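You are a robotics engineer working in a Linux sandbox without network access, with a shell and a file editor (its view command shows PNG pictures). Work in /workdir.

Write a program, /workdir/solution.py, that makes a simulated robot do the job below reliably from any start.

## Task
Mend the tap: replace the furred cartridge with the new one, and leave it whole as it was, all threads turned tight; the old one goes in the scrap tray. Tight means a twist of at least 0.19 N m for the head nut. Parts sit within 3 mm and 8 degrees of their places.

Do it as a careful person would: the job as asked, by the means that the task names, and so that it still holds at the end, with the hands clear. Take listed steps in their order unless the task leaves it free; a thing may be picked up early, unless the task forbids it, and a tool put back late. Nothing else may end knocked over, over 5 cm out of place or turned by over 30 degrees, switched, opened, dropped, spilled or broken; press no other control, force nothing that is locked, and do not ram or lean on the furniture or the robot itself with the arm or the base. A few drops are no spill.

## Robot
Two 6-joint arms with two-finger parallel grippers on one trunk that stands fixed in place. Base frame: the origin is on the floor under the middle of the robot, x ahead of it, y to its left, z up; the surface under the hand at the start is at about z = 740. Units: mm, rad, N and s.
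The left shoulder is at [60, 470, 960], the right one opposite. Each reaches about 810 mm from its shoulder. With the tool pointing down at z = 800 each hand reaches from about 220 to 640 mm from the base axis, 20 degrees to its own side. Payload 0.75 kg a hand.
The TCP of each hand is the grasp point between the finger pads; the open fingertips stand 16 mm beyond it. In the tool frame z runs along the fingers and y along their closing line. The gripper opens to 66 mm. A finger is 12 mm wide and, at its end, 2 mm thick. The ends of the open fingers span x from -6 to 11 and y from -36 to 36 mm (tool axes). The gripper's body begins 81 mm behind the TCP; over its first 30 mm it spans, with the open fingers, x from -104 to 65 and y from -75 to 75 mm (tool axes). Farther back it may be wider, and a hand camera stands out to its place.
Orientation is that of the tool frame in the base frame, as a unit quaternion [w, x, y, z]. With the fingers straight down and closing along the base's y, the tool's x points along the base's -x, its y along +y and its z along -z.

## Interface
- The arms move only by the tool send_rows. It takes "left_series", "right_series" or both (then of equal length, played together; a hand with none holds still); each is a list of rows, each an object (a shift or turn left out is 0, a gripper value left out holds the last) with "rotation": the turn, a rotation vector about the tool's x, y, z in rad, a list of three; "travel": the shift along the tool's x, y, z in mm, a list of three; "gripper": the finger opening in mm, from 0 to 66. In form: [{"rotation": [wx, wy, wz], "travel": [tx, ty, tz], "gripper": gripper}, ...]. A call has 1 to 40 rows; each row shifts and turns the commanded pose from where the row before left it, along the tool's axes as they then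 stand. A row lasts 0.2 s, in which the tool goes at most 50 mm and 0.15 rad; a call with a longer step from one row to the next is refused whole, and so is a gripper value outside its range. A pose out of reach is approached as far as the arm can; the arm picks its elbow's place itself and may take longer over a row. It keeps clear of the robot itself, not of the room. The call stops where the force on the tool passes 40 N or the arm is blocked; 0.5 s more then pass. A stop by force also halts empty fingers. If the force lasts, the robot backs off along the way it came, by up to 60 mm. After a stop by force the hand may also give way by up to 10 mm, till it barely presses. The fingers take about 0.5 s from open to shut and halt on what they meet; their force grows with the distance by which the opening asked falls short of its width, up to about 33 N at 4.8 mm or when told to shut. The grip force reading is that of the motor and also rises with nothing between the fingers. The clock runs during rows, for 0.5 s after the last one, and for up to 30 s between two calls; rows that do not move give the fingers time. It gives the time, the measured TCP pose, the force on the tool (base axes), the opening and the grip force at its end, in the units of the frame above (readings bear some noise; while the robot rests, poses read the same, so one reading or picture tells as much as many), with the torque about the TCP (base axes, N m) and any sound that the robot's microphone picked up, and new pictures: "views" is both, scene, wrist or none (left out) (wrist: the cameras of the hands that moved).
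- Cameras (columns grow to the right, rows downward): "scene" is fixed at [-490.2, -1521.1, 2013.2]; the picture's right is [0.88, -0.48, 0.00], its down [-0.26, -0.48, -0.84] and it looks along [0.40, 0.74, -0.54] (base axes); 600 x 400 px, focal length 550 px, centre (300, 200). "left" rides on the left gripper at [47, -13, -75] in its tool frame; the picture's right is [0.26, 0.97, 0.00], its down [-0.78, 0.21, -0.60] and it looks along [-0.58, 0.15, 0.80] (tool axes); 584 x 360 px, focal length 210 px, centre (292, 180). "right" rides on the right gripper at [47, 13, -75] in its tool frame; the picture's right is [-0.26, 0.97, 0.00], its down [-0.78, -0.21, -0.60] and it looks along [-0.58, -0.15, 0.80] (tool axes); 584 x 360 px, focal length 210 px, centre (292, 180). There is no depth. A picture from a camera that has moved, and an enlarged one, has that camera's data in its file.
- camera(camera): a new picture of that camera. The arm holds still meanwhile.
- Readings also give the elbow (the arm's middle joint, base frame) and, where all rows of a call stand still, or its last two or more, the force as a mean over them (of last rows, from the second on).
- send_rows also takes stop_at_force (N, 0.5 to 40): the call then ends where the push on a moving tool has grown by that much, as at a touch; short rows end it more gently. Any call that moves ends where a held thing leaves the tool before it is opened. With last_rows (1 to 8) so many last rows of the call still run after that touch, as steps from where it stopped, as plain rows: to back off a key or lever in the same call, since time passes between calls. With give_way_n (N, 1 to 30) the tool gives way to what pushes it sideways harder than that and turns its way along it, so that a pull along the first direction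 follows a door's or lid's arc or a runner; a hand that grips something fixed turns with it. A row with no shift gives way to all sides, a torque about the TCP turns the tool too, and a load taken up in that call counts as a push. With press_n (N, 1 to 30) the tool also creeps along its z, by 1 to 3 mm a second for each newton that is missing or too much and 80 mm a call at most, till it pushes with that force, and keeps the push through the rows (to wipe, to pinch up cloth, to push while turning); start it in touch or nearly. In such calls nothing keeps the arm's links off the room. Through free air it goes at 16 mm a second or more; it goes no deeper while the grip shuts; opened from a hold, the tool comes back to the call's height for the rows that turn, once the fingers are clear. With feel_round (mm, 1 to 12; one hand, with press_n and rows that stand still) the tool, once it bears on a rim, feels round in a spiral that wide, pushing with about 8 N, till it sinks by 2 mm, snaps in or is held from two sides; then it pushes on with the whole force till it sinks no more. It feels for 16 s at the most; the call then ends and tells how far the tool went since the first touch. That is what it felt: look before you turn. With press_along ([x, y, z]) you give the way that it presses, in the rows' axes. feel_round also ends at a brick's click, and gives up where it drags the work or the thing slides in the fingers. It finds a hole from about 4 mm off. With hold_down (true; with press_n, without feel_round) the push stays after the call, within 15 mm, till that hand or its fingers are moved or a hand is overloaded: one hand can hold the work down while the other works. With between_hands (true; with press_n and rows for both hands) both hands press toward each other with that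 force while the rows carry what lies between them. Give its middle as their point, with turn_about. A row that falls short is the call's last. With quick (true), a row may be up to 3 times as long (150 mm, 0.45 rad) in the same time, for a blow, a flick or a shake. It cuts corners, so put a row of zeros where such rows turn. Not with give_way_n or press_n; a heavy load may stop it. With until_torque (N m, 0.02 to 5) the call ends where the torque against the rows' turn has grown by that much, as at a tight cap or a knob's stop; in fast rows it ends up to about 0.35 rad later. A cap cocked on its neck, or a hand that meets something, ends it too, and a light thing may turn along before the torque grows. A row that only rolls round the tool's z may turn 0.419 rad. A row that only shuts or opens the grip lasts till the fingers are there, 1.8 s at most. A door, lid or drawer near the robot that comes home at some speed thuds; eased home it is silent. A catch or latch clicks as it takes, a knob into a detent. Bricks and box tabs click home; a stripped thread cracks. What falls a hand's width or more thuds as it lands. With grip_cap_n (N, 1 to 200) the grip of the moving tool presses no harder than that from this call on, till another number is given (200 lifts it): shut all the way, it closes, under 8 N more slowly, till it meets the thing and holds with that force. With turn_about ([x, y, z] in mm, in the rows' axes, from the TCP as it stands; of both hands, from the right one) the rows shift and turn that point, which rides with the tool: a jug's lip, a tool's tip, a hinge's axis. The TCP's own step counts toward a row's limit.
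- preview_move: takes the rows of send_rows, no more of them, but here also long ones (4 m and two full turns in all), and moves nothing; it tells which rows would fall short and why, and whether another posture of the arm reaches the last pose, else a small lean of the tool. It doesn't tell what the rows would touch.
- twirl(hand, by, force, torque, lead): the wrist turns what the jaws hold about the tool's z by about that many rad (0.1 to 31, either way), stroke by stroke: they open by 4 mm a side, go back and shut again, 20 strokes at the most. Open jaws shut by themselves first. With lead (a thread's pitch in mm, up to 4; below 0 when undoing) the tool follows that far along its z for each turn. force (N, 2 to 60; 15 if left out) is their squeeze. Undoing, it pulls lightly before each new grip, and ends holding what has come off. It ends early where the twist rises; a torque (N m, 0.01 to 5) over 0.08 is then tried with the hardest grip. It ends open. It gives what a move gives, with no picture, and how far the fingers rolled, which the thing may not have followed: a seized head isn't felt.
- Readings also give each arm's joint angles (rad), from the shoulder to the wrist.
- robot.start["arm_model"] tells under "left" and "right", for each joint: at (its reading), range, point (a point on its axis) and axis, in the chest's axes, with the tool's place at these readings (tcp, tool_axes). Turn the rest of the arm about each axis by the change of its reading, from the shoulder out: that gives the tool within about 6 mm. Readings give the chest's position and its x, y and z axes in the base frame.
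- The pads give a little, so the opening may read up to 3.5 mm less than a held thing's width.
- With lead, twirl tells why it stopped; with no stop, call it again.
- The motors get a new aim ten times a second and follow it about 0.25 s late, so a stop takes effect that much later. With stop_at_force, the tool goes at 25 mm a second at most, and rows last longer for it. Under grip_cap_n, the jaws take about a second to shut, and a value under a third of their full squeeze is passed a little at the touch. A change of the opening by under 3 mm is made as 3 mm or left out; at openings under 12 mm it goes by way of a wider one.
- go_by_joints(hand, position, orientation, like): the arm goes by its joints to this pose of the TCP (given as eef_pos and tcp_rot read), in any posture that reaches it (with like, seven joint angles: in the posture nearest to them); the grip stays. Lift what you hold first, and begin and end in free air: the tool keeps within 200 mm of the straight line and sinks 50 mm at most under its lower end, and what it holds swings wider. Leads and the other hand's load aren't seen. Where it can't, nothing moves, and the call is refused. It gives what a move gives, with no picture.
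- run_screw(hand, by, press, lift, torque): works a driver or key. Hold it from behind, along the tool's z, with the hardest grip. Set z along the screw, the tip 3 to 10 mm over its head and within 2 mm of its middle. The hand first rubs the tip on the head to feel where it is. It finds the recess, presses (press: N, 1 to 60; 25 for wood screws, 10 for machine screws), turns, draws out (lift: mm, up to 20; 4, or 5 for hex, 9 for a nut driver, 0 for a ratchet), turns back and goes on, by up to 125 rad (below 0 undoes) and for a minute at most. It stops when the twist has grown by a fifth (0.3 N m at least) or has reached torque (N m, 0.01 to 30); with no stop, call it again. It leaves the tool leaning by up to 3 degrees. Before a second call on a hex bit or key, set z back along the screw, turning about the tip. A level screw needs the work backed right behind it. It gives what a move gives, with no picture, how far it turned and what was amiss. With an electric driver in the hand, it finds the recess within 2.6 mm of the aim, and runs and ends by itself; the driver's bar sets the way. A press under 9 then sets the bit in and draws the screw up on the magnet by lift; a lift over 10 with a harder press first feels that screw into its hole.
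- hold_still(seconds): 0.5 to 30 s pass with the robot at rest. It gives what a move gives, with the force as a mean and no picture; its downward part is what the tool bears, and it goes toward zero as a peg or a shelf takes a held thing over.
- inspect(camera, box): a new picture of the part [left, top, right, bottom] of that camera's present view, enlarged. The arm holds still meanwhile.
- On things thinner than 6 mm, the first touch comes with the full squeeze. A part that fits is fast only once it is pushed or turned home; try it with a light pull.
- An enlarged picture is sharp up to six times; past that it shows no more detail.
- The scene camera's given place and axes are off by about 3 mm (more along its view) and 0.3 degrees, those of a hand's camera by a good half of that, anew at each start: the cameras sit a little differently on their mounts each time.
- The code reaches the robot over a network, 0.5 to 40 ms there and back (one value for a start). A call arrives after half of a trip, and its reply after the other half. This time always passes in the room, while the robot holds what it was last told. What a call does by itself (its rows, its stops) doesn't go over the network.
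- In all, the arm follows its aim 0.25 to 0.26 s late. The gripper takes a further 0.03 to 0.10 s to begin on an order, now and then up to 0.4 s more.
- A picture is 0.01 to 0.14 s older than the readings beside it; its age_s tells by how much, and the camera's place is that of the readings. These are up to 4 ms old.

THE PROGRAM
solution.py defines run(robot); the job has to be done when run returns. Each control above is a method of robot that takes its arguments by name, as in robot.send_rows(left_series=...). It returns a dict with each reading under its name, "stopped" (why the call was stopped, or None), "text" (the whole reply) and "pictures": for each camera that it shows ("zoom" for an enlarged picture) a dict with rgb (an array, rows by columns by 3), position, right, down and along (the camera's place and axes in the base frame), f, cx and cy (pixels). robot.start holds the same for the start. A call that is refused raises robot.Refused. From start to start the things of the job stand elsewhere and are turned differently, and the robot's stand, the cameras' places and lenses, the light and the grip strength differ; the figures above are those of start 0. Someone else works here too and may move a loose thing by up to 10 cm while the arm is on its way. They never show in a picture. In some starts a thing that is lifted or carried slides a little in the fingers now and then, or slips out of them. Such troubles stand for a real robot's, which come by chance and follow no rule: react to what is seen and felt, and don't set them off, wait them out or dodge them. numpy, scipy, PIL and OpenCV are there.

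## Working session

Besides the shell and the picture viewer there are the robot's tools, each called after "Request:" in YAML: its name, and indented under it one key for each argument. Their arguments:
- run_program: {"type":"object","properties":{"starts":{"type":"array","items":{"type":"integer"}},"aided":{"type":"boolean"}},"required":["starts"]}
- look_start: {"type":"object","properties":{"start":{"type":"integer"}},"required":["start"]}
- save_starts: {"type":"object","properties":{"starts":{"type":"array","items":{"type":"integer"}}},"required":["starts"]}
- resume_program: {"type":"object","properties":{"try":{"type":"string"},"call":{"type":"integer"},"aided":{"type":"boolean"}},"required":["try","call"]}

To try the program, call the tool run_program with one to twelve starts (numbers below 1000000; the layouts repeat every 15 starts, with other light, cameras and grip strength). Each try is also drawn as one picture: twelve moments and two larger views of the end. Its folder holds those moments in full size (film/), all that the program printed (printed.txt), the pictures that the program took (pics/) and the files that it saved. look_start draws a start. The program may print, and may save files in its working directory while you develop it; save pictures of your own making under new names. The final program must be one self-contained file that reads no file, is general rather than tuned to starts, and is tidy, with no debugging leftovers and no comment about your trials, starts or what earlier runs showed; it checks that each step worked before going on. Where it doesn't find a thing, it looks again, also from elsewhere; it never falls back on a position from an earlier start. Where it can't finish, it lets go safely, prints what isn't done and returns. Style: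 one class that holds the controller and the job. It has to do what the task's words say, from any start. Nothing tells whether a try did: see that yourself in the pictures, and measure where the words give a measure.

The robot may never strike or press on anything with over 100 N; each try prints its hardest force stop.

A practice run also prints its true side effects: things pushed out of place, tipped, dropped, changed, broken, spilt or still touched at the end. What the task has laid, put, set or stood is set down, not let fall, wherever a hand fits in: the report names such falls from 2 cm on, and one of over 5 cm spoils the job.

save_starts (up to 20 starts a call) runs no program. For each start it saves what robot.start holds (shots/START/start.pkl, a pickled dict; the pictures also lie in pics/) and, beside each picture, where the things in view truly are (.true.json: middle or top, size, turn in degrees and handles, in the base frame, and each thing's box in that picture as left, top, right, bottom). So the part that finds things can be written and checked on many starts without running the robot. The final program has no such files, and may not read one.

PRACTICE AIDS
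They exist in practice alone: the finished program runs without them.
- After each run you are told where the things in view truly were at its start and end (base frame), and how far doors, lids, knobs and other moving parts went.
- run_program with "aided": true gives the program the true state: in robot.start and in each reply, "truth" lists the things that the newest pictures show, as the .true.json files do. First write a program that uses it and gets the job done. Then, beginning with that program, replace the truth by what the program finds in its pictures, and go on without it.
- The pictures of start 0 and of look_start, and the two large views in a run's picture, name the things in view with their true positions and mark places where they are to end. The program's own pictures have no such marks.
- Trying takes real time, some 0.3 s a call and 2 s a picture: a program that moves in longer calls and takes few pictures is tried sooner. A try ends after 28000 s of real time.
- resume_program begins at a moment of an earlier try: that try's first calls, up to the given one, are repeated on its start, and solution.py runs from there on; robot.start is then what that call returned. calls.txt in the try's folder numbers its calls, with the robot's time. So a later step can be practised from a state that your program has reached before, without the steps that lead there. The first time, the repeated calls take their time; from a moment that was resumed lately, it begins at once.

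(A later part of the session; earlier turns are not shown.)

View /tmp/a.png

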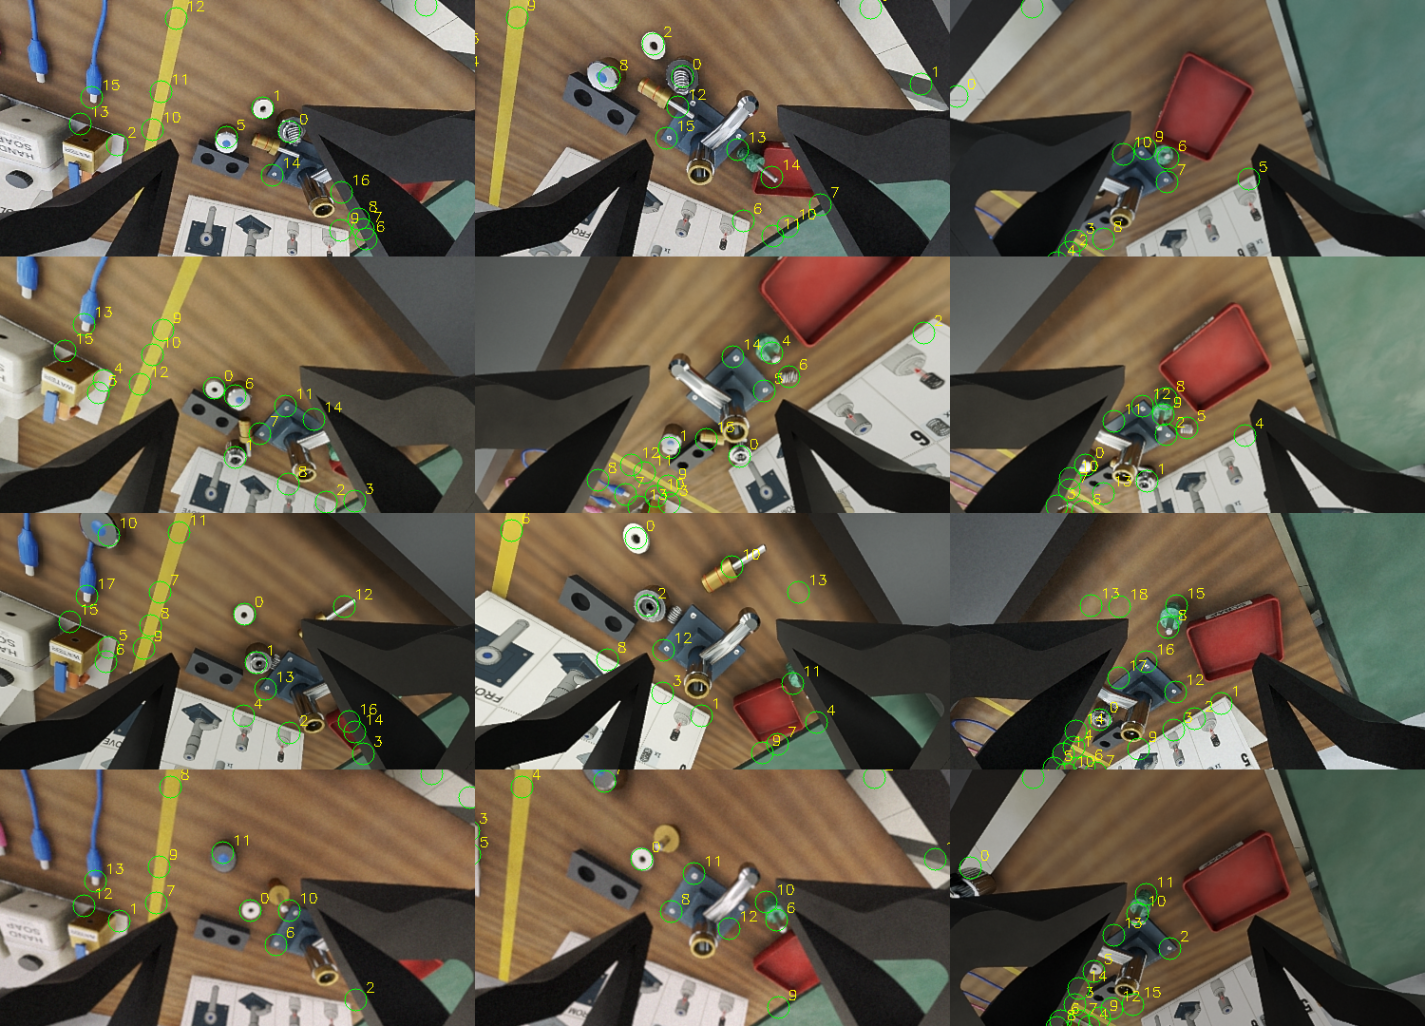

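```bash
cd /workdir && ls -la && wc -l geo.py vis.py arms.py plan.py look.py job.py dbg.py tap.py && cat build.sh && cat geo.py
```

```text
total 332
drwxr-xr-x  8 agent agent  4096 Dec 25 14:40 .
drwxr-xr-x 22 root  root   4096 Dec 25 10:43 ..
drwxr-xr-x  2 agent agent  4096 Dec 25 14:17 __pycache__
-rw-r--r--  1 agent agent   796 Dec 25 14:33 _t.py
-rw-r--r--  1 agent agent 12546 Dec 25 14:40 arms.py
-rw-r--r--  1 agent agent 50016 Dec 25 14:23 b1.pkl
-rw-r--r--  1 agent agent  1421 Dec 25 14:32 b1.py
-rw-r--r--  1 agent agent  2203 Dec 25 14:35 b2.py
-rw-r--r--  1 agent agent  2113 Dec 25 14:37 b3.py
-rw-r--r--  1 agent agent   540 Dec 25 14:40 b4.py
-rwxr-xr-x  1 agent agent   110 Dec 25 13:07 build.sh
-rw-r--r--  1 agent agent 22173 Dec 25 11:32 core.py
-rw-r--r--  1 agent agent  6190 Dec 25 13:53 dbg.py
-rw-r--r--  1 agent agent  6885 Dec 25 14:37 geo.py
-rw-r--r--  1 agent agent 14853 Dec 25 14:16 job.py
-rw-r--r--  1 agent agent  1401 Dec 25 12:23 lag.py
-rw-r--r--  1 agent agent 13716 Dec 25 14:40 look.py
-rw-r--r--  1 agent agent  1237 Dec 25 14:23 mkb1.py
-rw-r--r--  1 agent agent   710 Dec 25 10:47 mont.py
-rw-r--r--  1 agent agent  1809 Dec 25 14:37 off.py
drwxr-xr-x  3 agent agent  4096 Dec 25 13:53 old
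drwxr-xr-x  2 agent agent  4096 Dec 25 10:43 pics
-rw-r--r--  1 agent agent  8049 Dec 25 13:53 plan.py
drwxr-xr-x 66 agent agent  4096 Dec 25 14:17 runs
-rw-r--r--  1 agent agent   630 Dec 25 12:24 ser.py
drwxr-xr-x 17 agent agent  4096 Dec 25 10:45 shots
-rw-r--r--  1 agent agent   348 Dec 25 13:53 sol_dbg.py
-rw-r--r--  1 agent agent  1926 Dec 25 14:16 sol_stage.py
-rw-r--r--  1 agent agent  2070 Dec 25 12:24 sol_v1.py
-rw-r--r--  1 agent agent  1926 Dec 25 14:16 solution.py
drwxr-xr-x  3 agent agent  4096 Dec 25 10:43 start0
-rw-r--r--  1 agent agent 70376 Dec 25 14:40 tap.py
-rw-r--r--  1 agent agent 14327 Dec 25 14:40 vis.py
-rw-r--r--  1 agent agent  1211 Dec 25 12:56 vt.py
   188 geo.py
   283 vis.py
   249 arms.py
   148 plan.py
   225 look.py
   309 job.py
    92 dbg.py
  1402 tap.py
  2896 total
#!/bin/sh
cd /workdir && cat geo.py vis.py arms.py plan.py look.py job.py > tap.py && python3 -c "import tap"
from collections import Counter
from functools import partial
from itertools import dropwhile
from types import SimpleNamespace

import cv2
import numpy as np
from scipy.spatial.transform import Rotation

# Places are given in the tap's frame: its origin is on the table under the tap's axis, its axes are the base's.
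UP = np.array([0., 0., 1.])
TABLE_Z = 740.
CARRY_Z = 230.
AXIS = np.zeros(2)
HOLDER = np.array([50., -135.])
TRAY_HALF = np.array([70., 55.])
LEAD = 2.5 / (2 * np.pi)
NUT_TIGHT_Z, NUT_FREE_Z = 110., 117.5

# Upright posts that enclose the tap with its spout, and the holder of the new cartridge: x, y, radius, bottom, top.
FIXTURES = [(0, 0, 24, 0, 120), (0, 0, 38, 0, 25), (-35, 0, 16, 55, 94), (-55, 0, 16, 65, 98), (-75, 0, 16, 67, 100), (-95, 0, 17, 58, 100),
            (50, -132, 27, 0, 22), (50, -160, 25, 0, 22), (50, -188, 27, 0, 22)]

JOINTS = [0, 1, 3, 4, 5, 6]
FRICTION = np.array([6., 13., 11., 4., 4., 5.5]) * 1e-3
PAD = np.array([3., 0., 6.])
LEANS = (-.72, 1.05)
TRIES = 6

# The parts as stacks of drums: bottom, top, radius, and the kinds of edge that the side and the ends show.
CAP = [(0, 35.4, 19.5, "steel", "metal"), (35.4, 37.4, 17.5, None, "any"), (37.4, 37.4, 6.9, None, "dot")]
NUT = [(.5, 35.5, 21.5, "steel", "metal"), (35.5, 43.3, 14.8, "any", "any")]
SPRING = [(0, 22, 8.7, "steel", "any")]
RING = [(0, 9.5, 15.4, "cream", "cream"), (9.5, 9.5, 6.3, None, "any")]
STEM = [(46.5, 89.5, 4.3, "steel", "any"), (89.5, 91, 2.8, None, "any")]
OLD = [(0, 36, 12, "green", None), (36, 46.5, 15.5, "green", "green")] + STEM
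NEW = [(0, 36, 12, "gold", None), (36, 46, 15.5, "gold", "brass")] + STEM


class Trouble(Exception):
    """A step has not worked."""


# ---------------------------------------------------------------- geometry

def rotm(v):
    angle = np.linalg.norm(v)
    if angle < 1e-12:
        return np.eye(3)
    x, y, z = np.asarray(v) / angle
    k = np.array([[0, -z, y], [z, 0, -x], [-y, x, 0]])
    return np.eye(3) + np.sin(angle) * k + (1 - np.cos(angle)) * k @ k


def rotv(rot):
    return Rotation.from_matrix(rot).as_rotvec()


def frame(position, rot):
    pose = np.eye(4)
    u, _, vt = np.linalg.svd(rot)
    pose[:3, :3], pose[:3, 3] = u @ vt, position
    return pose


def inverse(pose):
    out = np.eye(4)
    out[:3, :3] = pose[:3, :3].T
    out[:3, 3] = -out[:3, :3] @ pose[:3, 3]
    return out


def apply(pose, points):
    return np.asarray(points, float) @ pose[:3, :3].T + pose[:3, 3]


def nudged(pose, step):
    """The pose shifted by step[:3] and turned about its own origin by step[3:]."""
    out = pose.copy()
    out[:3, 3] += step[:3]
    if len(step) > 3:
        out[:3, :3] = rotm(step[3:]) @ pose[:3, :3]
    return out


def between(start, end):
    return np.r_[end[:3, 3] - start[:3, 3], rotv(end[:3, :3] @ start[:3, :3].T)]


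def tool_frame(position, heading, lean=0., local=(0., 0., 0.)):
    """The tool with its point local at position: fingers down, leaning along heading, closing line level."""
    rot = rotm(UP * heading) @ rotm([0, -lean, 0]) @ np.diag([-1., 1., -1.])
    return frame(np.asarray(position, float) - rot @ local, rot)


def attitude(pose):
    """Heading and lean of a tool pose."""
    return np.arctan2(-pose[0, 1], pose[1, 1]), np.arctan2(-pose[2, 0], -pose[2, 2])


def upright_lean(axis):
    """The lean at which a held part stands upright whose axis, in tool axes, is this."""
    return np.arctan2(-axis[0], -axis[2])


def quarter_turns(axis):
    """By how many quarter turns such a part must be off upright for the hand to clear the table."""
    return next(n for n in (0, 1, -1, 2, -2) if LEANS[0] < upright_lean(axis) + n * np.pi / 2 < LEANS[1])


def is_slanted(pose):
    return not -.15 < attitude(pose)[1] < .8


def way_out(pose):
    """The direction in which the hand leaves a part: up, or back along its fingers if these are slanted."""
    return -pose[:3, 2] if is_slanted(pose) else UP


def hand_points(opening):
    """Points on the outside of the fingers, the gripper's body and the wrist, in tool axes."""
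    points = [(x, y, z) for x in (-104, -60, -20, 20, 65) for y in (-75, -25, 25, 75) for z in (-81, -111)]
    points += [(x, y, z) for x in (-35, 35) for y in (-35, 35) for z in (-150, -190, -230)]
    for s in np.linspace(0, 1, 7):
        for x in (-6 - 18 * s, 11 + 18 * s):
            for y in (opening / 2, opening / 2 + 3 + 39 * s):
                points += [(x, y, 18 - 99 * s), (x, -y, 18 - 99 * s)]
    return np.array(points, float)


def forward(arm, q):
    """Tool pose in the base frame and its Jacobian."""
    rot, shift = np.eye(3), np.zeros(3)
    axes, points = np.zeros((6, 3)), np.zeros((6, 3))
    for i in range(6):
        axes[i], points[i] = rot @ arm.axes[i], rot @ arm.points[i] + shift
        rot = rot @ rotm(arm.axes[i] * (q[i] - arm.at[i]))
        shift = points[i] - rot @ arm.points[i]
    pose = np.eye(4)
    pose[:3, :3], pose[:3, 3] = rot, shift
    pose = pose @ arm.tool
    return pose, np.vstack([np.cross(axes, pose[:3, 3] - points).T, axes.T])


def true_tool(arm, q, x=None):
    """Tool pose in the tap's frame for the joint readings q, under the calibration x."""
    x = arm.x if x is None else x
    q = q + x[0:6] + x[6:12]
    a, b, c = np.cumsum(q[[1, 2, 4]])
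    q[[1, 2, 4]] += x[12:15] * [.5 * np.sin(a) + .5 * np.sin(b + .2), np.sin(b + .2), np.sin(c + .2)]
    pose, jacobian = forward(arm, q)
    rot = rotm(x[18:21])
    pose[:3, :3], pose[:3, 3] = rot @ pose[:3, :3], rot @ (pose[:3, 3] - arm.points[1]) + x[15:18]
    return pose, np.vstack([rot @ jacobian[:3], rot @ jacobian[3:]])


def true_camera(arm, q, x=None):
    x = arm.x if x is None else x
    return true_tool(arm, q, x)[0] @ nudged(arm.mount, x[21:27])


def solve(arm, goal, q):
    """Joint readings at which the tool truly has the goal pose, and what is left of the error."""
    weight = np.array([1, 1, 1, 200, 200, 200.])
    for _ in range(60):
        pose, jacobian = true_tool(arm, q)
        error, jacobian = between(pose, goal) * weight, jacobian * weight[:, None]
        if np.linalg.norm(error) < .02:
            break
        step = np.linalg.solve(jacobian.T @ jacobian + 4 * np.eye(6), jacobian.T @ error)
        q = np.clip(q + step / max(1, np.abs(step).max() / .3), *arm.limits)
    return q, np.linalg.norm(error)



def route(arm, q, goal, step):
    """Joint waypoints along the straight line to the goal pose, closer at both ends; None if that is out of reach."""
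    start, path = true_tool(arm, q)[0], []
    way = between(start, goal)
    count = int(max(np.linalg.norm(way[:3]) / step, np.linalg.norm(way[3:]) / .09) * 1.25) + 1
    for t in np.arange(1, count + 1) / count:
        q, error = solve(arm, nudged(start, way * (t - np.sin(2 * np.pi * t) / (8 * np.pi))), q)
        if error > 1:
            return None
        path.append(q)
    return path
```

```bash
cd /workdir && cat vis.py
```

```text
# ------------------------------------------------------------------ vision

def camera_frame(picture):
    return frame(picture["position"], np.array([picture["right"], picture["down"], picture["along"]]).T)


def project(picture, camera, points):
    local = (np.asarray(points, float) - camera[:3, 3]) @ camera[:3, :3]
    return local[..., :2] / np.maximum(local[..., 2:], 1.) * picture["f"] + [picture["cx"] - .5, picture["cy"] - .5]


def sample(picture, pixels):
    """Colours at the pixels (an array of rows by columns by 2), and which of them lie in the picture."""
    if "smooth" not in picture:
        picture["smooth"] = cv2.GaussianBlur(picture["rgb"].astype(np.float32), (0, 0), .8)
    image = picture["smooth"]
    u, v = np.moveaxis(np.clip(pixels, -9, 9999).astype(np.float32), -1, 0)
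    inside = (u > 0) & (v > 0) & (u < image.shape[1] - 1) & (v < image.shape[0] - 1)
    return cv2.remap(image, u, v, cv2.INTER_LINEAR, borderMode=cv2.BORDER_REPLICATE), inside


def ramp(x, low, high):
    return np.clip((x - low) / (high - low), 0, 1)


def warmth(c):
    return np.log((c[..., 0] + 6) / (c[..., 2] + 6))


def redness(c):
    return np.log((c[..., 0] + 6) / (c[..., 1] + 6))


def light(c):
    return (c[..., 0] + c[..., 1] + c[..., 2]) / 3 + 2


def wood(c):
    return ramp(warmth(c), .2, .45)


def blue(c):
    return ramp(warmth(c), -.1, -.3)


def red(c):
    return ramp(redness(c), .6, .8)


def grey(c):
    return ramp(np.abs(warmth(c)), .4, .22)


def cream(c):
    return grey(c) * ramp(light(c), 60, 100) * ramp(redness(c), -.16, -.08)


def contrast(inner, outer):
    return ramp(np.linalg.norm(np.log((inner + 10) / (outer + 10)), axis=-1), .12, .9)


EDGES = {
    "any": lambda i, o: .4 * contrast(i, o),
    "plate": lambda i, o: blue(i) * wood(o) * ramp(warmth(o) - warmth(i), .3, 1.6),
    "grey": lambda i, o: grey(i) * wood(o) * ramp(warmth(o) - warmth(i), .2, .7),
    "metal": lambda i, o: grey(i) * (.4 * contrast(i, o) + .6 * wood(o) * ramp(warmth(o) - warmth(i), .2, .6)),
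    "screw": lambda i, o: blue(o) * ramp(light(i) / light(o), 1.1, 2.5) * ramp(warmth(i), -.45, -.25),
    "hole": lambda i, o: grey(o) * ramp(light(o) / light(i), 1.1, 3.),
    "dot": lambda i, o: 2 * ramp(warmth(i), -.3, -.6) * ramp(warmth(o) - warmth(i), .2, .8),
    "brass": lambda i, o: ramp(warmth(i), .25, .45) * ramp(redness(i), .35, .25) * ramp(light(i) / light(o), 1.1, 2.),
    "gold": lambda i, o: .4 * contrast(i, o) + .6 * EDGES["brass"](i, o),
    "steel": lambda i, o: .4 * contrast(i, o) + .4 * EDGES["grey"](i, o),
    "wire": lambda i, o: grey(i) * ramp(light(i) / light(o), 1.15, 2.),
    "bore": lambda i, o: EDGES["brass"](o, i),
    "cream": lambda i, o: cream(i) * contrast(i, o) * ramp(light(i) / light(o), .9, 1.1),
    "green": lambda i, o: ramp(redness(i), -.08, -.25) * ramp(redness(o) - redness(i), .1, .45),
}


def unit(v):
    return v / (np.linalg.norm(v, axis=-1, keepdims=True) + 1e-12)


def across(points, tangents, outs, eye):
    """An outline: its points, and the outward directions across it as seen from eye."""
    normals = unit(np.cross(tangents, eye - points))
    return points, normals * np.sign((normals * outs).sum(-1, keepdims=True))


def circle(centre, radius, eye):
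    angle = np.arange(.5, 8 + int(1.5 * radius)) * 2 * np.pi / (8 + int(1.5 * radius))
    outs = np.c_[np.cos(angle), np.sin(angle), 0 * angle]
    return across(np.asarray(centre, float) + radius * outs, np.cross(UP, outs), outs, eye)


def block(centre, half, height, eye, bevel=0.):
    """Outline of a block that lies on the table."""
    lines = []
    for axis, sign in ((0, 1), (0, -1), (1, 1), (1, -1)):
        out = np.eye(3)[axis] * sign
        along = np.cross(UP, out)
        edge = np.r_[centre, 0.] + out * (half[axis] - bevel)
        edge[2] = bevel if (eye - edge) @ out > bevel else height - bevel
        steps = np.arange(4 - half[1 - axis], half[1 - axis] - 3, 5.)
        points, normals = across(edge + steps[:, None] * along, along, out, eye)
        lines.append((points + bevel * normals, normals))
    return map(np.vstack, zip(*lines))


def stand(foot, axis):
    """A frame with its origin at foot and its z along axis."""
    x = unit(np.cross(np.eye(3)[np.abs(axis).argmin()], axis))
    return frame(foot, np.array([x, np.cross(axis, x), axis]).T)


def lathe(drums, pose, eye):
    """Outlines of a stack of drums (bottom, top, radius, edge kinds of its side and of its ends) along pose's z."""
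    eye, found = apply(inverse(pose), eye), []
    for bottom, top, radius, side, end in drums:
        if side in ("steel", "gold") and abs(pose[2, 2]) > .85:
            side = "any"  # an upright shiny side only mirrors the table
        near, far = (top, bottom) if eye[2] > top else (bottom, top)
        if end:
            found.append((end if abs(eye[2] - far) > top - bottom else side or end, *circle(UP * near, radius, eye)))
        if side and np.hypot(*eye[:2]) > radius:
            found.append((side, *circle(UP * far, radius, eye)))
            heights = np.arange(bottom + 1.5, top, 4.)[:, None] * UP
            for turn in np.arccos(radius / np.hypot(*eye[:2])) * np.array([1, -1]):
                out = rotm(UP * turn) @ unit(eye * [1, 1, 0])
                found.append((side, *across(heights + radius * out, UP, out, eye)))
    out = []
    for kind, points, normals in found:
        rays = (points + .3 * normals)[:, None] + unit(eye - points)[:, None] * np.arange(1., 100.)[:, None]
        height, radial = rays[..., 2], np.hypot(rays[..., 0], rays[..., 1])
        seen = ~np.any([((height > bottom) & (height < top) & (radial < radius - .2)).any(1) for bottom, top, radius, *_ in drums], 0)
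        out.append((kind, apply(pose, points[seen]), normals[seen] @ pose[:3, :3].T))
    return out


def coil(pose, eye):
    """Outline of both edges of the spring's wire on the side towards the eye; seen from its end, of the end turn."""
    eye = apply(inverse(pose), eye)
    if abs(unit(eye)[2]) > .8:
        turn, height = np.linspace(-3, 3, 20), np.full(20, 21.1 if eye[2] > 0 else .9)
    else:
        turn, height = (each.ravel() for each in np.meshgrid(np.linspace(-1, 1, 7), 3.3 + 3.85 * np.arange(5)))
        height = height + .61 * turn
    angle = np.arctan2(eye[1], eye[0]) + turn
    outs = np.c_[np.cos(angle), np.sin(angle), 0 * angle]
    points, normals = across(7.8 * outs + height[:, None] * UP, np.cross(UP, outs), UP + outs, eye)
    normals = np.vstack([normals, -normals])
    return "wire", apply(pose, np.vstack([points, points]) + .9 * normals), normals @ pose[:3, :3].T


def behind_fingers(points, eye, tool, gap):
    rays = apply(inverse(tool), eye + unit(points - eye)[:, None] * np.arange(10., 130., 1.5)[:, None])
    x, y, back = np.abs(rays[..., 0] - 3), np.abs(rays[..., 1]) - gap / 2, 19 - rays[..., 2]
    before = np.arange(10., 130., 1.5) < np.linalg.norm(points - eye, axis=1)[:, None]
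    return (before & (back > 0) & (x < 5 + .1 * back + .1 * y) & (y > .05 * back) & (y < 3 + .7 * back)).any(1)


def find_edges(picture, camera, kind, points, normals, reach):
    """Looks up to reach mm across an outline for its edge: points, image places, directions and errors."""
    scale = picture["f"] / np.linalg.norm(points - camera[:3, 3], axis=1).mean()
    span, w = int(reach * scale) + 1, 3 if scale > 1.5 else 2
    pixels = project(picture, camera, points)
    along = project(picture, camera, points + .1 * np.cross(normals, unit(points - camera[:3, 3]))) - pixels
    normal = unit(along[:, ::-1] * [1, -1])
    normal *= np.sign(((project(picture, camera, points + .1 * normals) - pixels) * normal).sum(1))[:, None]
    colours, inside = sample(picture, pixels[:, None] + normal[:, None] * np.arange(-span - w - 1, span + w + 2)[:, None])
    n, rows = 2 * span + 1, np.arange(len(points))
    inner = (colours[:, :n] + colours[:, 1:n + 1]) / 2
    outer = (colours[:, -n - 1:-1] + colours[:, -n:]) / 2
    change = unit(inner - outer)
    slope = ((colours[:, w:w + n] - colours[:, w + 2:w + 2 + n]) * change).sum(-1)
    score = EDGES[kind](inner, outer) * inside[:, :n] * inside[:, -n:]
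    best = (np.sqrt(score) * np.maximum(slope, 0)).argmax(1)
    near = colours[rows[:, None], best[:, None] + np.arange(2 * w + 3)]
    slope = np.maximum((-np.diff(near, axis=1) * change[rows, best][:, None]).sum(-1), 0)
    slope = np.maximum(slope - .3 * slope.max(1, keepdims=True), 0)
    offset = best - span + slope @ (np.arange(2 * w + 2) - w - .5) / (slope.sum(1) + 1e-9)
    ok = score[rows, best] > .1
    places = (pixels + normal * offset[:, None] - [picture["cx"] - .5, picture["cy"] - .5]) / picture["f"]
    error = np.hypot(.15 * scale, .25) / picture["f"] * (2 if kind in ("any", "gold", "steel", "wire") else 1)
    return points[ok], places[ok], normal[ok], np.full(ok.sum(), error)


def motion(pivot, step):
    """The rigid motion that shifts by step[:3] and turns about the pivot by step[3:]."""
    rot = rotm(step[3:])
    return frame(pivot + step[:3] - rot @ pivot, rot)


def evidence(picture, camera, outlines, pivot, steps, width):
    """For each step of the thing, how much of its outlines then lies within width mm of fitting edges."""
    turns, total = Rotation.from_rotvec(steps[:, 3:]).as_matrix().transpose(0, 2, 1), np.zeros(len(steps))
    for kind, points, normals in outlines:
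        (inner, here), (outer, there) = (
            sample(picture, project(picture, camera, (points + way * normals - pivot) @ turns + (pivot + steps[:, :3])[:, None]))
            for way in (-width, width))
        total += (EDGES[kind](inner, outer) * here * there).sum(1)
    return total


def rough_step(picture, camera, lines, pivot, spread, around, chance):
    """The step near the one given that lays most of the lines on fitting edges, by ever finer random trials."""
    belief, draws = np.linalg.inv(spread), chance.multivariate_normal(np.zeros(6), spread, 7000) * 1.4
    steps = around + np.vstack([np.zeros(6), draws[:3000]])
    for k, (width, shrink) in enumerate(((4., .4), (2.5, .2), (1.8, .1), (1.2, .04), (.8, 0.))):
        score = evidence(picture, camera, lines, pivot, steps, width) - .2 * (steps @ belief * steps).sum(1)
        best = steps[np.argsort(-score)[:20]]
        steps = np.vstack([best, np.repeat(best, 40, 0) + shrink * draws[3000 + 800 * k:][:800]])
    return steps[0]


def refine(picture, camera, outlines, pivot, spread, step, reaches):
    """Improves the step by the edges found within ever smaller reaches of the outlines, and rates the result."""
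    belief, information, good = np.linalg.inv(spread), np.zeros((6, 6)), 0
    for reach in reaches:
        view = inverse(motion(pivot, step)) @ camera
        lines = outlines(view)
        if not lines:
            break
        points, places, normals, errors = map(np.concatenate, zip(*(find_edges(picture, view, *line, reach) for line in lines)))
        loose = 2 * max(1., reach / 1.5, reach - 1.5)
        for _ in range(4):
            moved = apply(motion(pivot, step), points)
            local = (moved - camera[:3, 3]) @ camera[:3, :3]
            flat = local[:, :2] / local[:, 2:]
            miss = ((flat - places) * normals).sum(1) / errors
            pull = np.c_[normals, -(flat * normals).sum(1)] @ camera[:3, :3].T / (local[:, 2] * errors)[:, None]
            jacobian = np.c_[pull, np.cross(moved - pivot - step[:3], pull)]
            weight = (loose * (1 + (miss / loose) ** 2)) ** -2
            information = jacobian.T @ (jacobian * weight[:, None])
            step = step - np.linalg.solve(information + belief, jacobian.T @ (weight * miss) + belief @ step)
        good = int((np.abs(miss) < 2).sum())
    telling = [line for line in lines if line[0] != "any"]
    support = evidence(picture, camera, telling, pivot, step[None], .8)[0]
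    in_view = sum(sample(picture, project(picture, view, line[1])[None])[1].sum() for line in lines)
    return SimpleNamespace(step=step, motion=motion(pivot, step), spread=np.linalg.inv(information + belief), good=good,
                           whole=good / (in_view + 5), share=support / (sum(len(line[1]) for line in telling) + 5),
                           score=good + 1.5 * support, surprise=np.sqrt(step @ belief @ step))


def fit(picture, camera, outlines, pivot, spread, chance, rounds=1):
    """Lays outlines(camera) on the picture's edges by a step about the pivot that has the prior covariance spread."""
    def seen_from(view):
        return [outline for outline in outlines(view) if len(outline[1])]

    fits, around = [], np.zeros(6)
    for k in range(rounds):
        step = rough_step(picture, camera, seen_from(camera), pivot, spread * (.3 if k % 2 else 1), around * (k % 2), chance)
        for wide in ((), (7., 4.))[:rounds]:
            fits.append(refine(picture, camera, seen_from, pivot, spread, step, wide + (2.5, 1.5, 1., 1.)))
        best = max(fits, key=lambda found: found.score)
        around = best.step
    return best


def top_view(picture, camera, low, high, height, cell):
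    """The picture as seen from straight above on a level plane; rows run along x, columns along y."""
    x, y = np.meshgrid(np.arange(low[0], high[0], cell), np.arange(low[1], high[1], cell), indexing="ij")
    return sample(picture, project(picture, camera, np.dstack([x, y, np.full(x.shape, height)])))


def correlate(image, kernel):
    return cv2.filter2D(image.astype(np.float32), -1, kernel.astype(np.float32), borderType=cv2.BORDER_CONSTANT)


def slab_scores(picture, camera, colour, half, turn, height, low, high, cell=2.5):
    """For each place on the table, how well a coloured rectangle on bare wood fits there."""
    colours, inside = top_view(picture, camera, low, high, height, cell)
    x, y = np.mgrid[-110:110.1:cell, -110:110.1:cell]
    beyond = np.maximum(np.abs(x * np.cos(turn) + y * np.sin(turn)) - half[0], np.abs(y * np.cos(turn) - x * np.sin(turn)) - half[1])
    slab, margin = beyond < 0, (beyond >= 0) & (beyond < 20)
    own, bare = colour(colours) * inside, wood(colours) * (1 - colour(colours)) * inside
    return (correlate(own, 1. * slab - margin) + correlate(bare, .3 * margin - .5 * slab)) / slab.sum()


def peak(score, low, cell=2.5):
    return low + cell * np.array(np.unravel_index(score.argmax(), score.shape))
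```

```bash
cd /workdir && cat arms.py plan.py
```

```text
class TapMender:
    """The controller of both arms, and the job."""

    def __init__(self, robot):
        self.robot = robot
        self.now = dict(robot.start)
        self.views = list(robot.start["pictures"].values())
        self.heard = ""
        self.arms = self.left, self.right = self.make_arm("left"), self.make_arm("right")
        self.cap = self.make_part("cap", CAP, (18, 36.8), (19, 36.8), 145.)
        self.spring = self.make_part("spring", SPRING, (23, 17), (14, 17), 145.)
        self.nut = self.make_part("nut", NUT, (20, 42.3), (18, 42.3), NUT_FREE_Z, self.spring, 35.)
        self.ring = self.make_part("ring", RING, (3.5, 29), (5, 29), 132.)
        self.old = self.make_part("old cartridge", OLD, (72, 8), (41, 29.5), 86., self.ring, 46.)
        self.new = self.make_part("new cartridge", NEW, (72, 8), (41, 29.5), 86., self.ring, 46.)
        self.parts = [self.cap, self.nut, self.spring, self.ring, self.old, self.new]
        self.nut.pose[2, 3] = NUT_TIGHT_Z
        self.new.pose[:3, 3] = *HOLDER, 4
        self.tray = None
        self.nut_free, self.nut_tight, self.cap_fast = False, True, True
        self.upset, self.setbacks = False, 0
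        self.chance = np.random.default_rng(0)

    # ----------------------------------------------------------- the parts

    @staticmethod
    def make_part(name, drums, grip, waist, home, carries=None, ledge=0.):
        """Grip and waist are height and width where it is taken, standing and lying; home is its foot's height in the tap."""
        return SimpleNamespace(name=name, drums=drums, grip=grip, waist=waist, home=home, carries=carries, ledge=ledge,
                               pose=stand(UP * home, UP), placed=True)

    @staticmethod
    def rider(part):
        """The part that sits loosely on this one's ledge, if any does."""
        rider = part.carries
        if rider and rider.placed == part.placed and np.linalg.norm(rider.pose[:3, 3] - apply(part.pose, UP * part.ledge)) < 6:
            return rider
        return None

    def put(self, part, pose, placed=True):
        """Notes where a part is; one that is held or lost is not placed."""
        rider = self.rider(part)
        part.pose, part.placed = pose, placed
        if rider:
            self.put(rider, nudged(pose, pose[:3, 2] * part.ledge), placed)

    def lose(self, rider):
        """Notes that a part is no longer on its ledge."""
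        self.put(rider, nudged(rider.pose, -20 * UP), False)

    def drums(self, part):
        """The part's shape with its rider on it; the spring has play there, so it only hides things."""
        rider = self.rider(part)
        riding = [drum[:3] + (None, None) if rider is self.spring else drum for drum in rider.drums] if rider else []
        return part.drums + [(bottom + part.ledge, top + part.ledge, *rest) for bottom, top, *rest in riding]

    def size(self, part):
        """Height and radius."""
        return np.max([drum[1:3] for drum in self.drums(part)], 0)

    def top(self, part):
        height, radius = self.size(part)
        return part.pose[2, 3] + max(height * part.pose[2, 2], 0) + radius * np.hypot(*part.pose[:2, 2])

    @staticmethod
    def middle(part):
        return apply(part.pose, UP * part.waist[0])

    @staticmethod
    def stands(part):
        return part.pose[2, 2] > .8

    @staticmethod
    def resting(part, point, axis):
        """The pose at which the part rests on the point, with its axis along the one given."""
        low = min(min(bottom * axis[2], top * axis[2]) - radius * np.hypot(*axis[:2]) for bottom, top, radius, *_ in part.drums)
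        return stand(point - np.r_[axis[:2] * part.waist[0], low], axis)

    @staticmethod
    def is_at(part, place):
        return part.placed and np.linalg.norm(part.pose[:2, 3] - place) < 5 and part.pose[2, 2] > .99

    def on_tap(self, part):
        return part.placed and np.linalg.norm(self.middle(part)[:2]) < 25 and self.middle(part)[2] > 100

    def is_fitted(self, part):
        if part is self.spring:
            return self.rider(self.nut) is part
        return self.is_at(part, AXIS) and part.pose[2, 3] < part.home + 4.5 and (part is not self.cap or self.cap_fast)

    def over_tray(self, point):
        return self.tray is not None and (np.abs(apply(inverse(self.tray), point)[:2]) < TRAY_HALF - 10).all()

    def ground(self, place):
        """The point of the table, the tap's plate, the holder or the tray at this place."""
        if (np.abs(place - [50, -160]) < [22, 50]).all():
            return np.r_[place, 22.]
        return np.r_[place, 8. if (np.abs(place) < [50, 60]).all() else 4. * self.over_tray(np.r_[place, 0])]

    # ------------------------------------------------------------ the arms

    def make_arm(self, name):
        start = self.robot.start
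        model = start["arm_model"][name]
        chest = frame(start["chest position"], np.array(start["chest axes"]).T)
        axes = np.array(model["axis"])[JOINTS] @ chest[:3, :3].T
        arm = SimpleNamespace(
            name=name, side=1 if name == "left" else -1, hold=None, lean=None, sag=np.zeros(6),
            at=np.array(model["at"])[JOINTS], axes=unit(axes), points=apply(chest, np.array(model["point"])[JOINTS]),
            tool=chest @ frame(model["tcp"], np.array(model["tool_axes"]).T),
            limits=np.array(model["range"])[JOINTS].T + [[.12], [-.12]])
        self.read(arm)
        arm.command, arm.q_seen = arm.q.copy(), arm.q.copy()
        arm.mount = inverse(forward(arm, arm.q)[0]) @ camera_frame(start["pictures"][name])
        self.reset(arm, AXIS)
        return arm

    @staticmethod
    def reset(arm, tap):
        """Begins the arm's calibration afresh, with the tap at that place of the base frame."""
        arm.x = np.zeros(27)
        arm.x[15:18] = arm.points[1] - np.r_[tap, TABLE_Z]
        arm.slop = np.array([1.5, 1.5, 2, 3, 3, 3]) * 1e-3
        arm.cov = np.diag(np.r_[.02, .02, .025, .06, .04, .07, arm.slop, .01, .01, .01,
                                12, 12, 3, .002, .002, .03, 1.5, 1.5, 1.5, .003, .003, .003] ** 2)

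    def read(self, arm):
        """Joint angles that agree best with the joint and the pose readings."""
        w, x, y, z = self.now[arm.name + "_tcp_rot"]
        pose = frame(self.now[arm.name + "_eef_pos"], Rotation.from_quat([x, y, z, w]).as_matrix())
        q = np.array(self.now[arm.name + "_joint angles"])[JOINTS]
        at, jacobian = forward(arm, q)
        weight = np.array([.12, .12, .12, 8e-4, 8e-4, 8e-4]) ** -2
        arm.q = q + np.linalg.solve(jacobian.T * weight @ jacobian + np.eye(6) / 6e-4 ** 2,
                                    jacobian.T * weight @ between(at, pose))
        arm.gap = self.now[arm.name + "_finger_gap"]
        arm.lift = self.now[arm.name + "_wrist_force"][2]
        arm.twist = self.now[arm.name + "_torque"][2]

    def call(self, control, **arguments):
        try:
            reply = getattr(self.robot, control)(**arguments)
        except self.robot.Refused as refusal:
            raise Trouble("a call was refused (%s)" % refusal)
        self.now.update(reply)
        self.heard += "".join(line for line in reply["text"].splitlines() if line.startswith("heard"))
        self.read(self.left)
        self.read(self.right)
        return reply

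    def pose(self, arm):
        return true_tool(arm, arm.q)[0]

    def send(self, arm, commands, rest=0, gripper=None, **options):
        """Sends joint commands as rows; returns why the arm was stopped, if it was."""
        rows, last, stopped = [], forward(arm, arm.command)[0], None
        for command in commands:
            way = between(last, forward(arm, command)[0])
            count = int(max(np.linalg.norm(way[:3]) / 40, np.linalg.norm(way[3:]) / .135)) + 1
            for arm.command in np.linspace(arm.command, command, count + 1)[1:]:
                pose = forward(arm, arm.command)[0]
                step, last = inverse(last) @ pose, pose
                rows.append({"travel": step[:3, 3].tolist(), "rotation": rotv(step[:3, :3]).tolist()})
        rows += [{} for _ in range(rest)]
        if gripper is not None:
            rows[0]["gripper"] = float(gripper)
        while rows and not stopped:
            stopped = self.call("send_rows", **{arm.name + "_series": rows[:40]}, **options)["stopped"]
            rows = rows[40:]
        if stopped:
            arm.command = arm.q.copy()
        if arm.hold and (arm.gap < arm.hold.gap / 2 or "left the tool" in (stopped or "")):
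            part, local, arm.hold = arm.hold.part, arm.hold.local, None
            self.put(part, self.pose(arm) @ local, False)
            raise Trouble("the %s slipped out of the fingers" % part.name)
        return stopped

    def follow(self, arm, path, learn=.5, start=None, **options):
        """Runs along joint waypoints, each joint's command leading by that joint's friction."""
        path, start = np.array(path), arm.q if start is None else start
        steps = np.diff(np.vstack([start, path]), axis=0)
        lead, leads = np.clip((arm.command - start - arm.sag) / FRICTION, -1, 1), []
        for k in range(len(path)):
            ahead = steps[k:k + 3].sum(0)
            lead = np.where(np.abs(ahead) > 8e-4, np.sign(ahead), lead * .5)
            leads.append(lead)
        stopped = self.send(arm, path + arm.sag + FRICTION * leads, **options)
        if stopped:
            raise Trouble("the %s arm was stopped (%s)" % (arm.name, stopped))
        moved = (np.abs(lead) == 1) & (np.abs(path[-1] - start) > 8e-4)
        arm.sag = np.clip(arm.sag + np.clip((path[-1] - arm.q) * moved * learn, -.008, .008), -.04, .04)

    def move(self, arm, goal, step=25., within=None, **options):
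        """Goes along the straight line to the goal pose, slowly at both ends."""
        path = route(arm, arm.q, goal, step)
        if path is None:
            raise Trouble("the %s arm cannot reach that far" % arm.name)
        self.follow(arm, path, **options)
        if within:
            self.settle(arm, goal, within)

    def settle(self, arm, goal, within, upright=.5):
        """Takes out the error that friction has left, moving as few joints as will do."""
        weight = np.array([1, 1, upright, 40, 40, 10])
        for tries in range(25):
            pose, jacobian = true_tool(arm, arm.q)
            error, jacobian = between(pose, goal) * weight, jacobian * weight[:, None]
            if np.linalg.norm(error) < within * max(1, tries / 10):
                return
            chosen = []
            while len(chosen) < 6:
                fits = {j: np.linalg.lstsq(jacobian[:, chosen + [j]], error, rcond=None)[0] for j in range(6) if j not in chosen}
                left = {j: np.linalg.norm(error - jacobian[:, chosen + [j]] @ step) for j, step in fits.items()}
                chosen.append(min(left, key=left.get))
                if left[chosen[-1]] < .6 * within:
                    break
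            target = arm.q.copy()
            target[chosen] += fits[chosen[-1]] / max(1, np.abs(fits[chosen[-1]]).max() / .06)
            self.follow(arm, [target])
        raise Trouble("the %s hand does not get to its place" % arm.name)

    def lower(self, arm, goal, push=5., step=3.):
        """Goes straight down in short steps till something bears the hand up; returns its height over the goal."""
        height, free, sags = self.pose(arm)[2, 3] - goal[2, 3], [], [arm.sag.copy()]
        last = solve(arm, nudged(goal, UP * height), arm.q)[0]
        while height > -3 * step - 3:
            height -= step
            target = solve(arm, nudged(goal, UP * height), last)[0]
            self.follow(arm, [target], learn=.3, start=last)
            last = target
            sags.append(arm.sag.copy())
            if len(free) >= 2 and arm.lift > np.median(free[-5:]) + push:
                arm.sag = sags[max(len(sags) - 3, 0)]
                break
            free.append(arm.lift)
        return self.pose(arm)[2, 3] - goal[2, 3]

    def shift(self, arm, up=0., turn=0., roll=0., **options):
        """Raises the command as it stands, so that a push that is there stays; turn and the wrist's roll are anticlockwise."""
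        way = solve(arm, nudged(self.pose(arm), np.r_[UP * up, UP * turn]), arm.q)[0] - arm.q
        way[5] += arm.side * roll
        return self.send(arm, [arm.command + way], **options)

    def relax(self, arm):
        self.send(arm, [arm.q + arm.sag])

    def grip(self, arm, opening):
        self.send(arm, [], rest=1, gripper=opening)


    # ------------------------------------------------------------ planning

    @staticmethod
    def bearing(arm, point):
        way = np.asarray(point)[:2] - arm.x[15:17]
        return np.arctan2(way[1], way[0])

    @staticmethod
    def stretch(arm, pose):
        """Distance from the shoulder to the wrist."""
        return np.linalg.norm(apply(pose, [0, 0, -200]) - arm.x[15:18])

    def nearer(self, point):
        return min(self.arms, key=lambda arm: np.linalg.norm(point[:2] - arm.x[15:17]))

    def lean_for(self, arm, place):
        """The least lean at which the arm reaches over the place with ease."""
        point = np.r_[place[:2], CARRY_Z]
        return next((lean for lean in np.arange(0, 1.2, .05)
                     if self.stretch(arm, tool_frame(point, self.bearing(arm, point), lean)) < 586), 1.2)

    def hub(self, arm, place):
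        """An easy pose at the carrying height over the place."""
        return tool_frame(np.r_[place[:2], CARRY_Z], self.bearing(arm, place), self.lean_for(arm, place))

    def raised(self, arm, pose):
        """The pose lifted to the carrying height, or the hub if the arm can't keep that attitude up there."""
        high = nudged(pose, UP * max(CARRY_Z - pose[2, 3], 0))
        return self.hub(arm, pose[:2, 3]) if is_slanted(pose) or self.stretch(arm, high) > 594 else high

    def posts(self, but=None):
        """Upright posts that enclose all that stands about, but for the parts at one place."""
        posts = list(FIXTURES)
        for part in self.parts:
            height, radius = self.size(part)
            if part.placed and (but is None or np.linalg.norm((self.middle(part) - but)[:2]) > 8):
                along = np.linspace(10, height - 10, 1 if self.stands(part) else 4)
                posts += [(*point[:2], radius, 0, self.top(part)) for point in apply(part.pose, along[:, None] * UP)]
        if self.tray is not None:
            rim = [(a * TRAY_HALF[0], b * TRAY_HALF[1], 0) for s in np.linspace(-1, 1, 9) for a, b in ((s, 1), (s, -1), (1, s), (-1, s))]
            posts += [(x, y, 4, 0, 30) for x, y, _ in apply(self.tray, rim)]
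        return np.array(posts, float)

    def room(self, points, posts):
        """How far each point keeps from each post, from the leaflet and from the robot's stand."""
        x, z = points[:, :1], points[:, 2:]
        beside = np.linalg.norm(points[:, None, :2] - posts[:, :2], axis=2) - posts[:, 2]
        return np.c_[np.max([beside, posts[:, 3] - z, z - posts[:, 4]], 0),
                     (95 + .55 * z - x) * .85, np.maximum(x - self.right.x[15] - 125, z - 65)]

    def effort(self, arm, poses, opening, point):
        """What speaks against coming down through these poses to work at the point: the reach, a straight wrist and too little room."""
        path = [solve(arm, self.hub(arm, poses[0][:2, 3]), np.r_[arm.q[0], .5, 1., 0., 1.2, 0.])[0]]
        for goal in [self.raised(arm, poses[0])] + poses:
            more = route(arm, path[-1], goal, 40.)
            if more is None:
                return 1000.
            path += more
        tools, hand = [true_tool(arm, q)[0] for q in path], hand_points(opening)
        room = self.room(np.vstack([apply(tool, hand) for tool in tools if tool[2, 3] < CARRY_Z - 5]), self.posts(point)).min(0)
        return (20 * max(.5 - min(q[4] for q in path), 0) + max(max(self.stretch(arm, tool) for tool in tools) - 594, 0)
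                + .04 * np.sort(np.maximum(15 - room, 0) ** 2)[-4:].sum())

    def easiest(self, options, effort):
        """Of the options (a cost and a choice), the choice with the least cost and effort; setbacks make it vary."""
        best = (1000., None)
        options = [(cost + self.chance.random() * min(.4 * self.setbacks, 2), choice) for cost, choice in options]
        for cost, choice in sorted(options, key=lambda option: option[0]):
            if cost < best[0]:
                best = min(best, (cost + effort(choice), choice), key=lambda option: option[0])
        if best[1] is None:
            raise Trouble("the arm finds no way to get there")
        return best[1]

    def headings(self, arm, point):
        """Headings that the wrist can take at the point, each with a cost."""
        return [(abs(turn + .1 * arm.side), self.bearing(arm, point) + turn) for turn in np.arange(-7, 8) * .25]

    def grip_pose(self, part, heading, lean):
        """The tool's pose for a grip on the part, clear of the ground; a flat ring is taken with the fingertips."""
        local = [3.5 + 8 * lean, 0, 16] if part is self.ring and self.stands(part) else PAD
        pose = tool_frame(apply(part.pose, UP * self.hold_place(part)[0]), heading, lean, local)
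        lowest = apply(pose, hand_points(0))[:, 2].min()
        return nudged(pose, UP * max(self.ground(self.middle(part)[:2])[2] + 2 - lowest, 0))

    def hold_place(self, part):
        return part.grip if self.stands(part) else part.waist

    def opening(self, part):
        return min(self.hold_place(part)[1] + 22, 64)

    def before(self, part, grip):
        """The pose from which the hand looks at the part and goes in for that grip."""
        return nudged(grip, way_out(grip) * (self.top(part) + 34 - grip[2, 3]))

    def choose_grip(self, arm, part):
        """Heading and lean for a grip, if possible one from which the part can be stood upright."""
        point, axis = self.middle(part), part.pose[:3, 2]
        usual = max(arm.lean, self.lean_for(arm, point))
        if abs(axis[2]) > .96:
            headings = self.headings(arm, point)
        else:
            headings = [(0., np.arctan2(axis[1], axis[0]) + turn) for turn in (0, np.pi)]
        options = []
        for cost, heading in headings:
            for lean in [usual] if self.is_at(part, AXIS) or self.is_at(part, HOLDER) else [usual, .3, .7, .95, -.3, -.6]:
                local = tool_frame(point, heading, lean)[:3, :3].T @ axis
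                options.append((cost + 3 * (lean != usual) + 8 * abs(quarter_turns(local)), (heading, lean)))

        def effort(choice):
            grip = self.grip_pose(part, *choice)
            return self.effort(arm, [self.before(part, grip), grip], self.opening(part), point)

        return self.easiest(options, effort)

    def free_spot(self, arms):
        """A clear place on the table that these arms reach."""
        grid = np.array([(x, y) for x in range(-150, 31, 20) for y in range(-235, 236, 20)], float)
        room = np.min([self.room(np.c_[grid, np.full(len(grid), z)], self.posts()).min(1) for z in (5., 70.)], 0)
        options = [(.02 * abs(x + 70) + .01 * abs(y + 135) + max(58 - free, 0) + max(140 - np.hypot(x, y), 0), np.array([x, y]))
                   for (x, y), free in zip(grid, room) if not self.over_tray([x, y, 0])]
        return self.ground(self.easiest(options, lambda spot: sum(20 * max(self.lean_for(arm, spot) - .2, 0) for arm in arms)))

    def travel(self, arm, goal, step=25.):
        """Goes to the goal pose by way of a height that clears everything."""
        start = self.pose(arm)
        way = between(start, goal)
        if np.linalg.norm(way[:2]) > 15 or np.linalg.norm(way[3:]) > .6:
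            first, last = self.raised(arm, start), self.raised(arm, goal)
            if start[2, 3] < CARRY_Z - 8:
                self.move(arm, first, 20.)
            if route(arm, arm.q, last, 40.) is None or np.linalg.norm(between(first, last)[3:]) > 2:
                self.move(arm, self.hub(arm, start[:2, 3]))
                self.move(arm, self.hub(arm, goal[:2, 3]))
            if goal[2, 3] < CARRY_Z - 8:
                self.move(arm, last, 20.)
        self.move(arm, goal, step)

    def park(self, arm):
        rest = np.r_[arm.x[15:17] + [200, -150 * arm.side], 300]
        if np.linalg.norm(self.pose(arm)[:3, 3] - rest) > 30:
            self.travel(arm, tool_frame(rest, -.5 * arm.side))

    def make_way(self, arm):
        """Takes the other arm out of this one's way."""
        self.park(self.left if arm is self.right else self.right)
```

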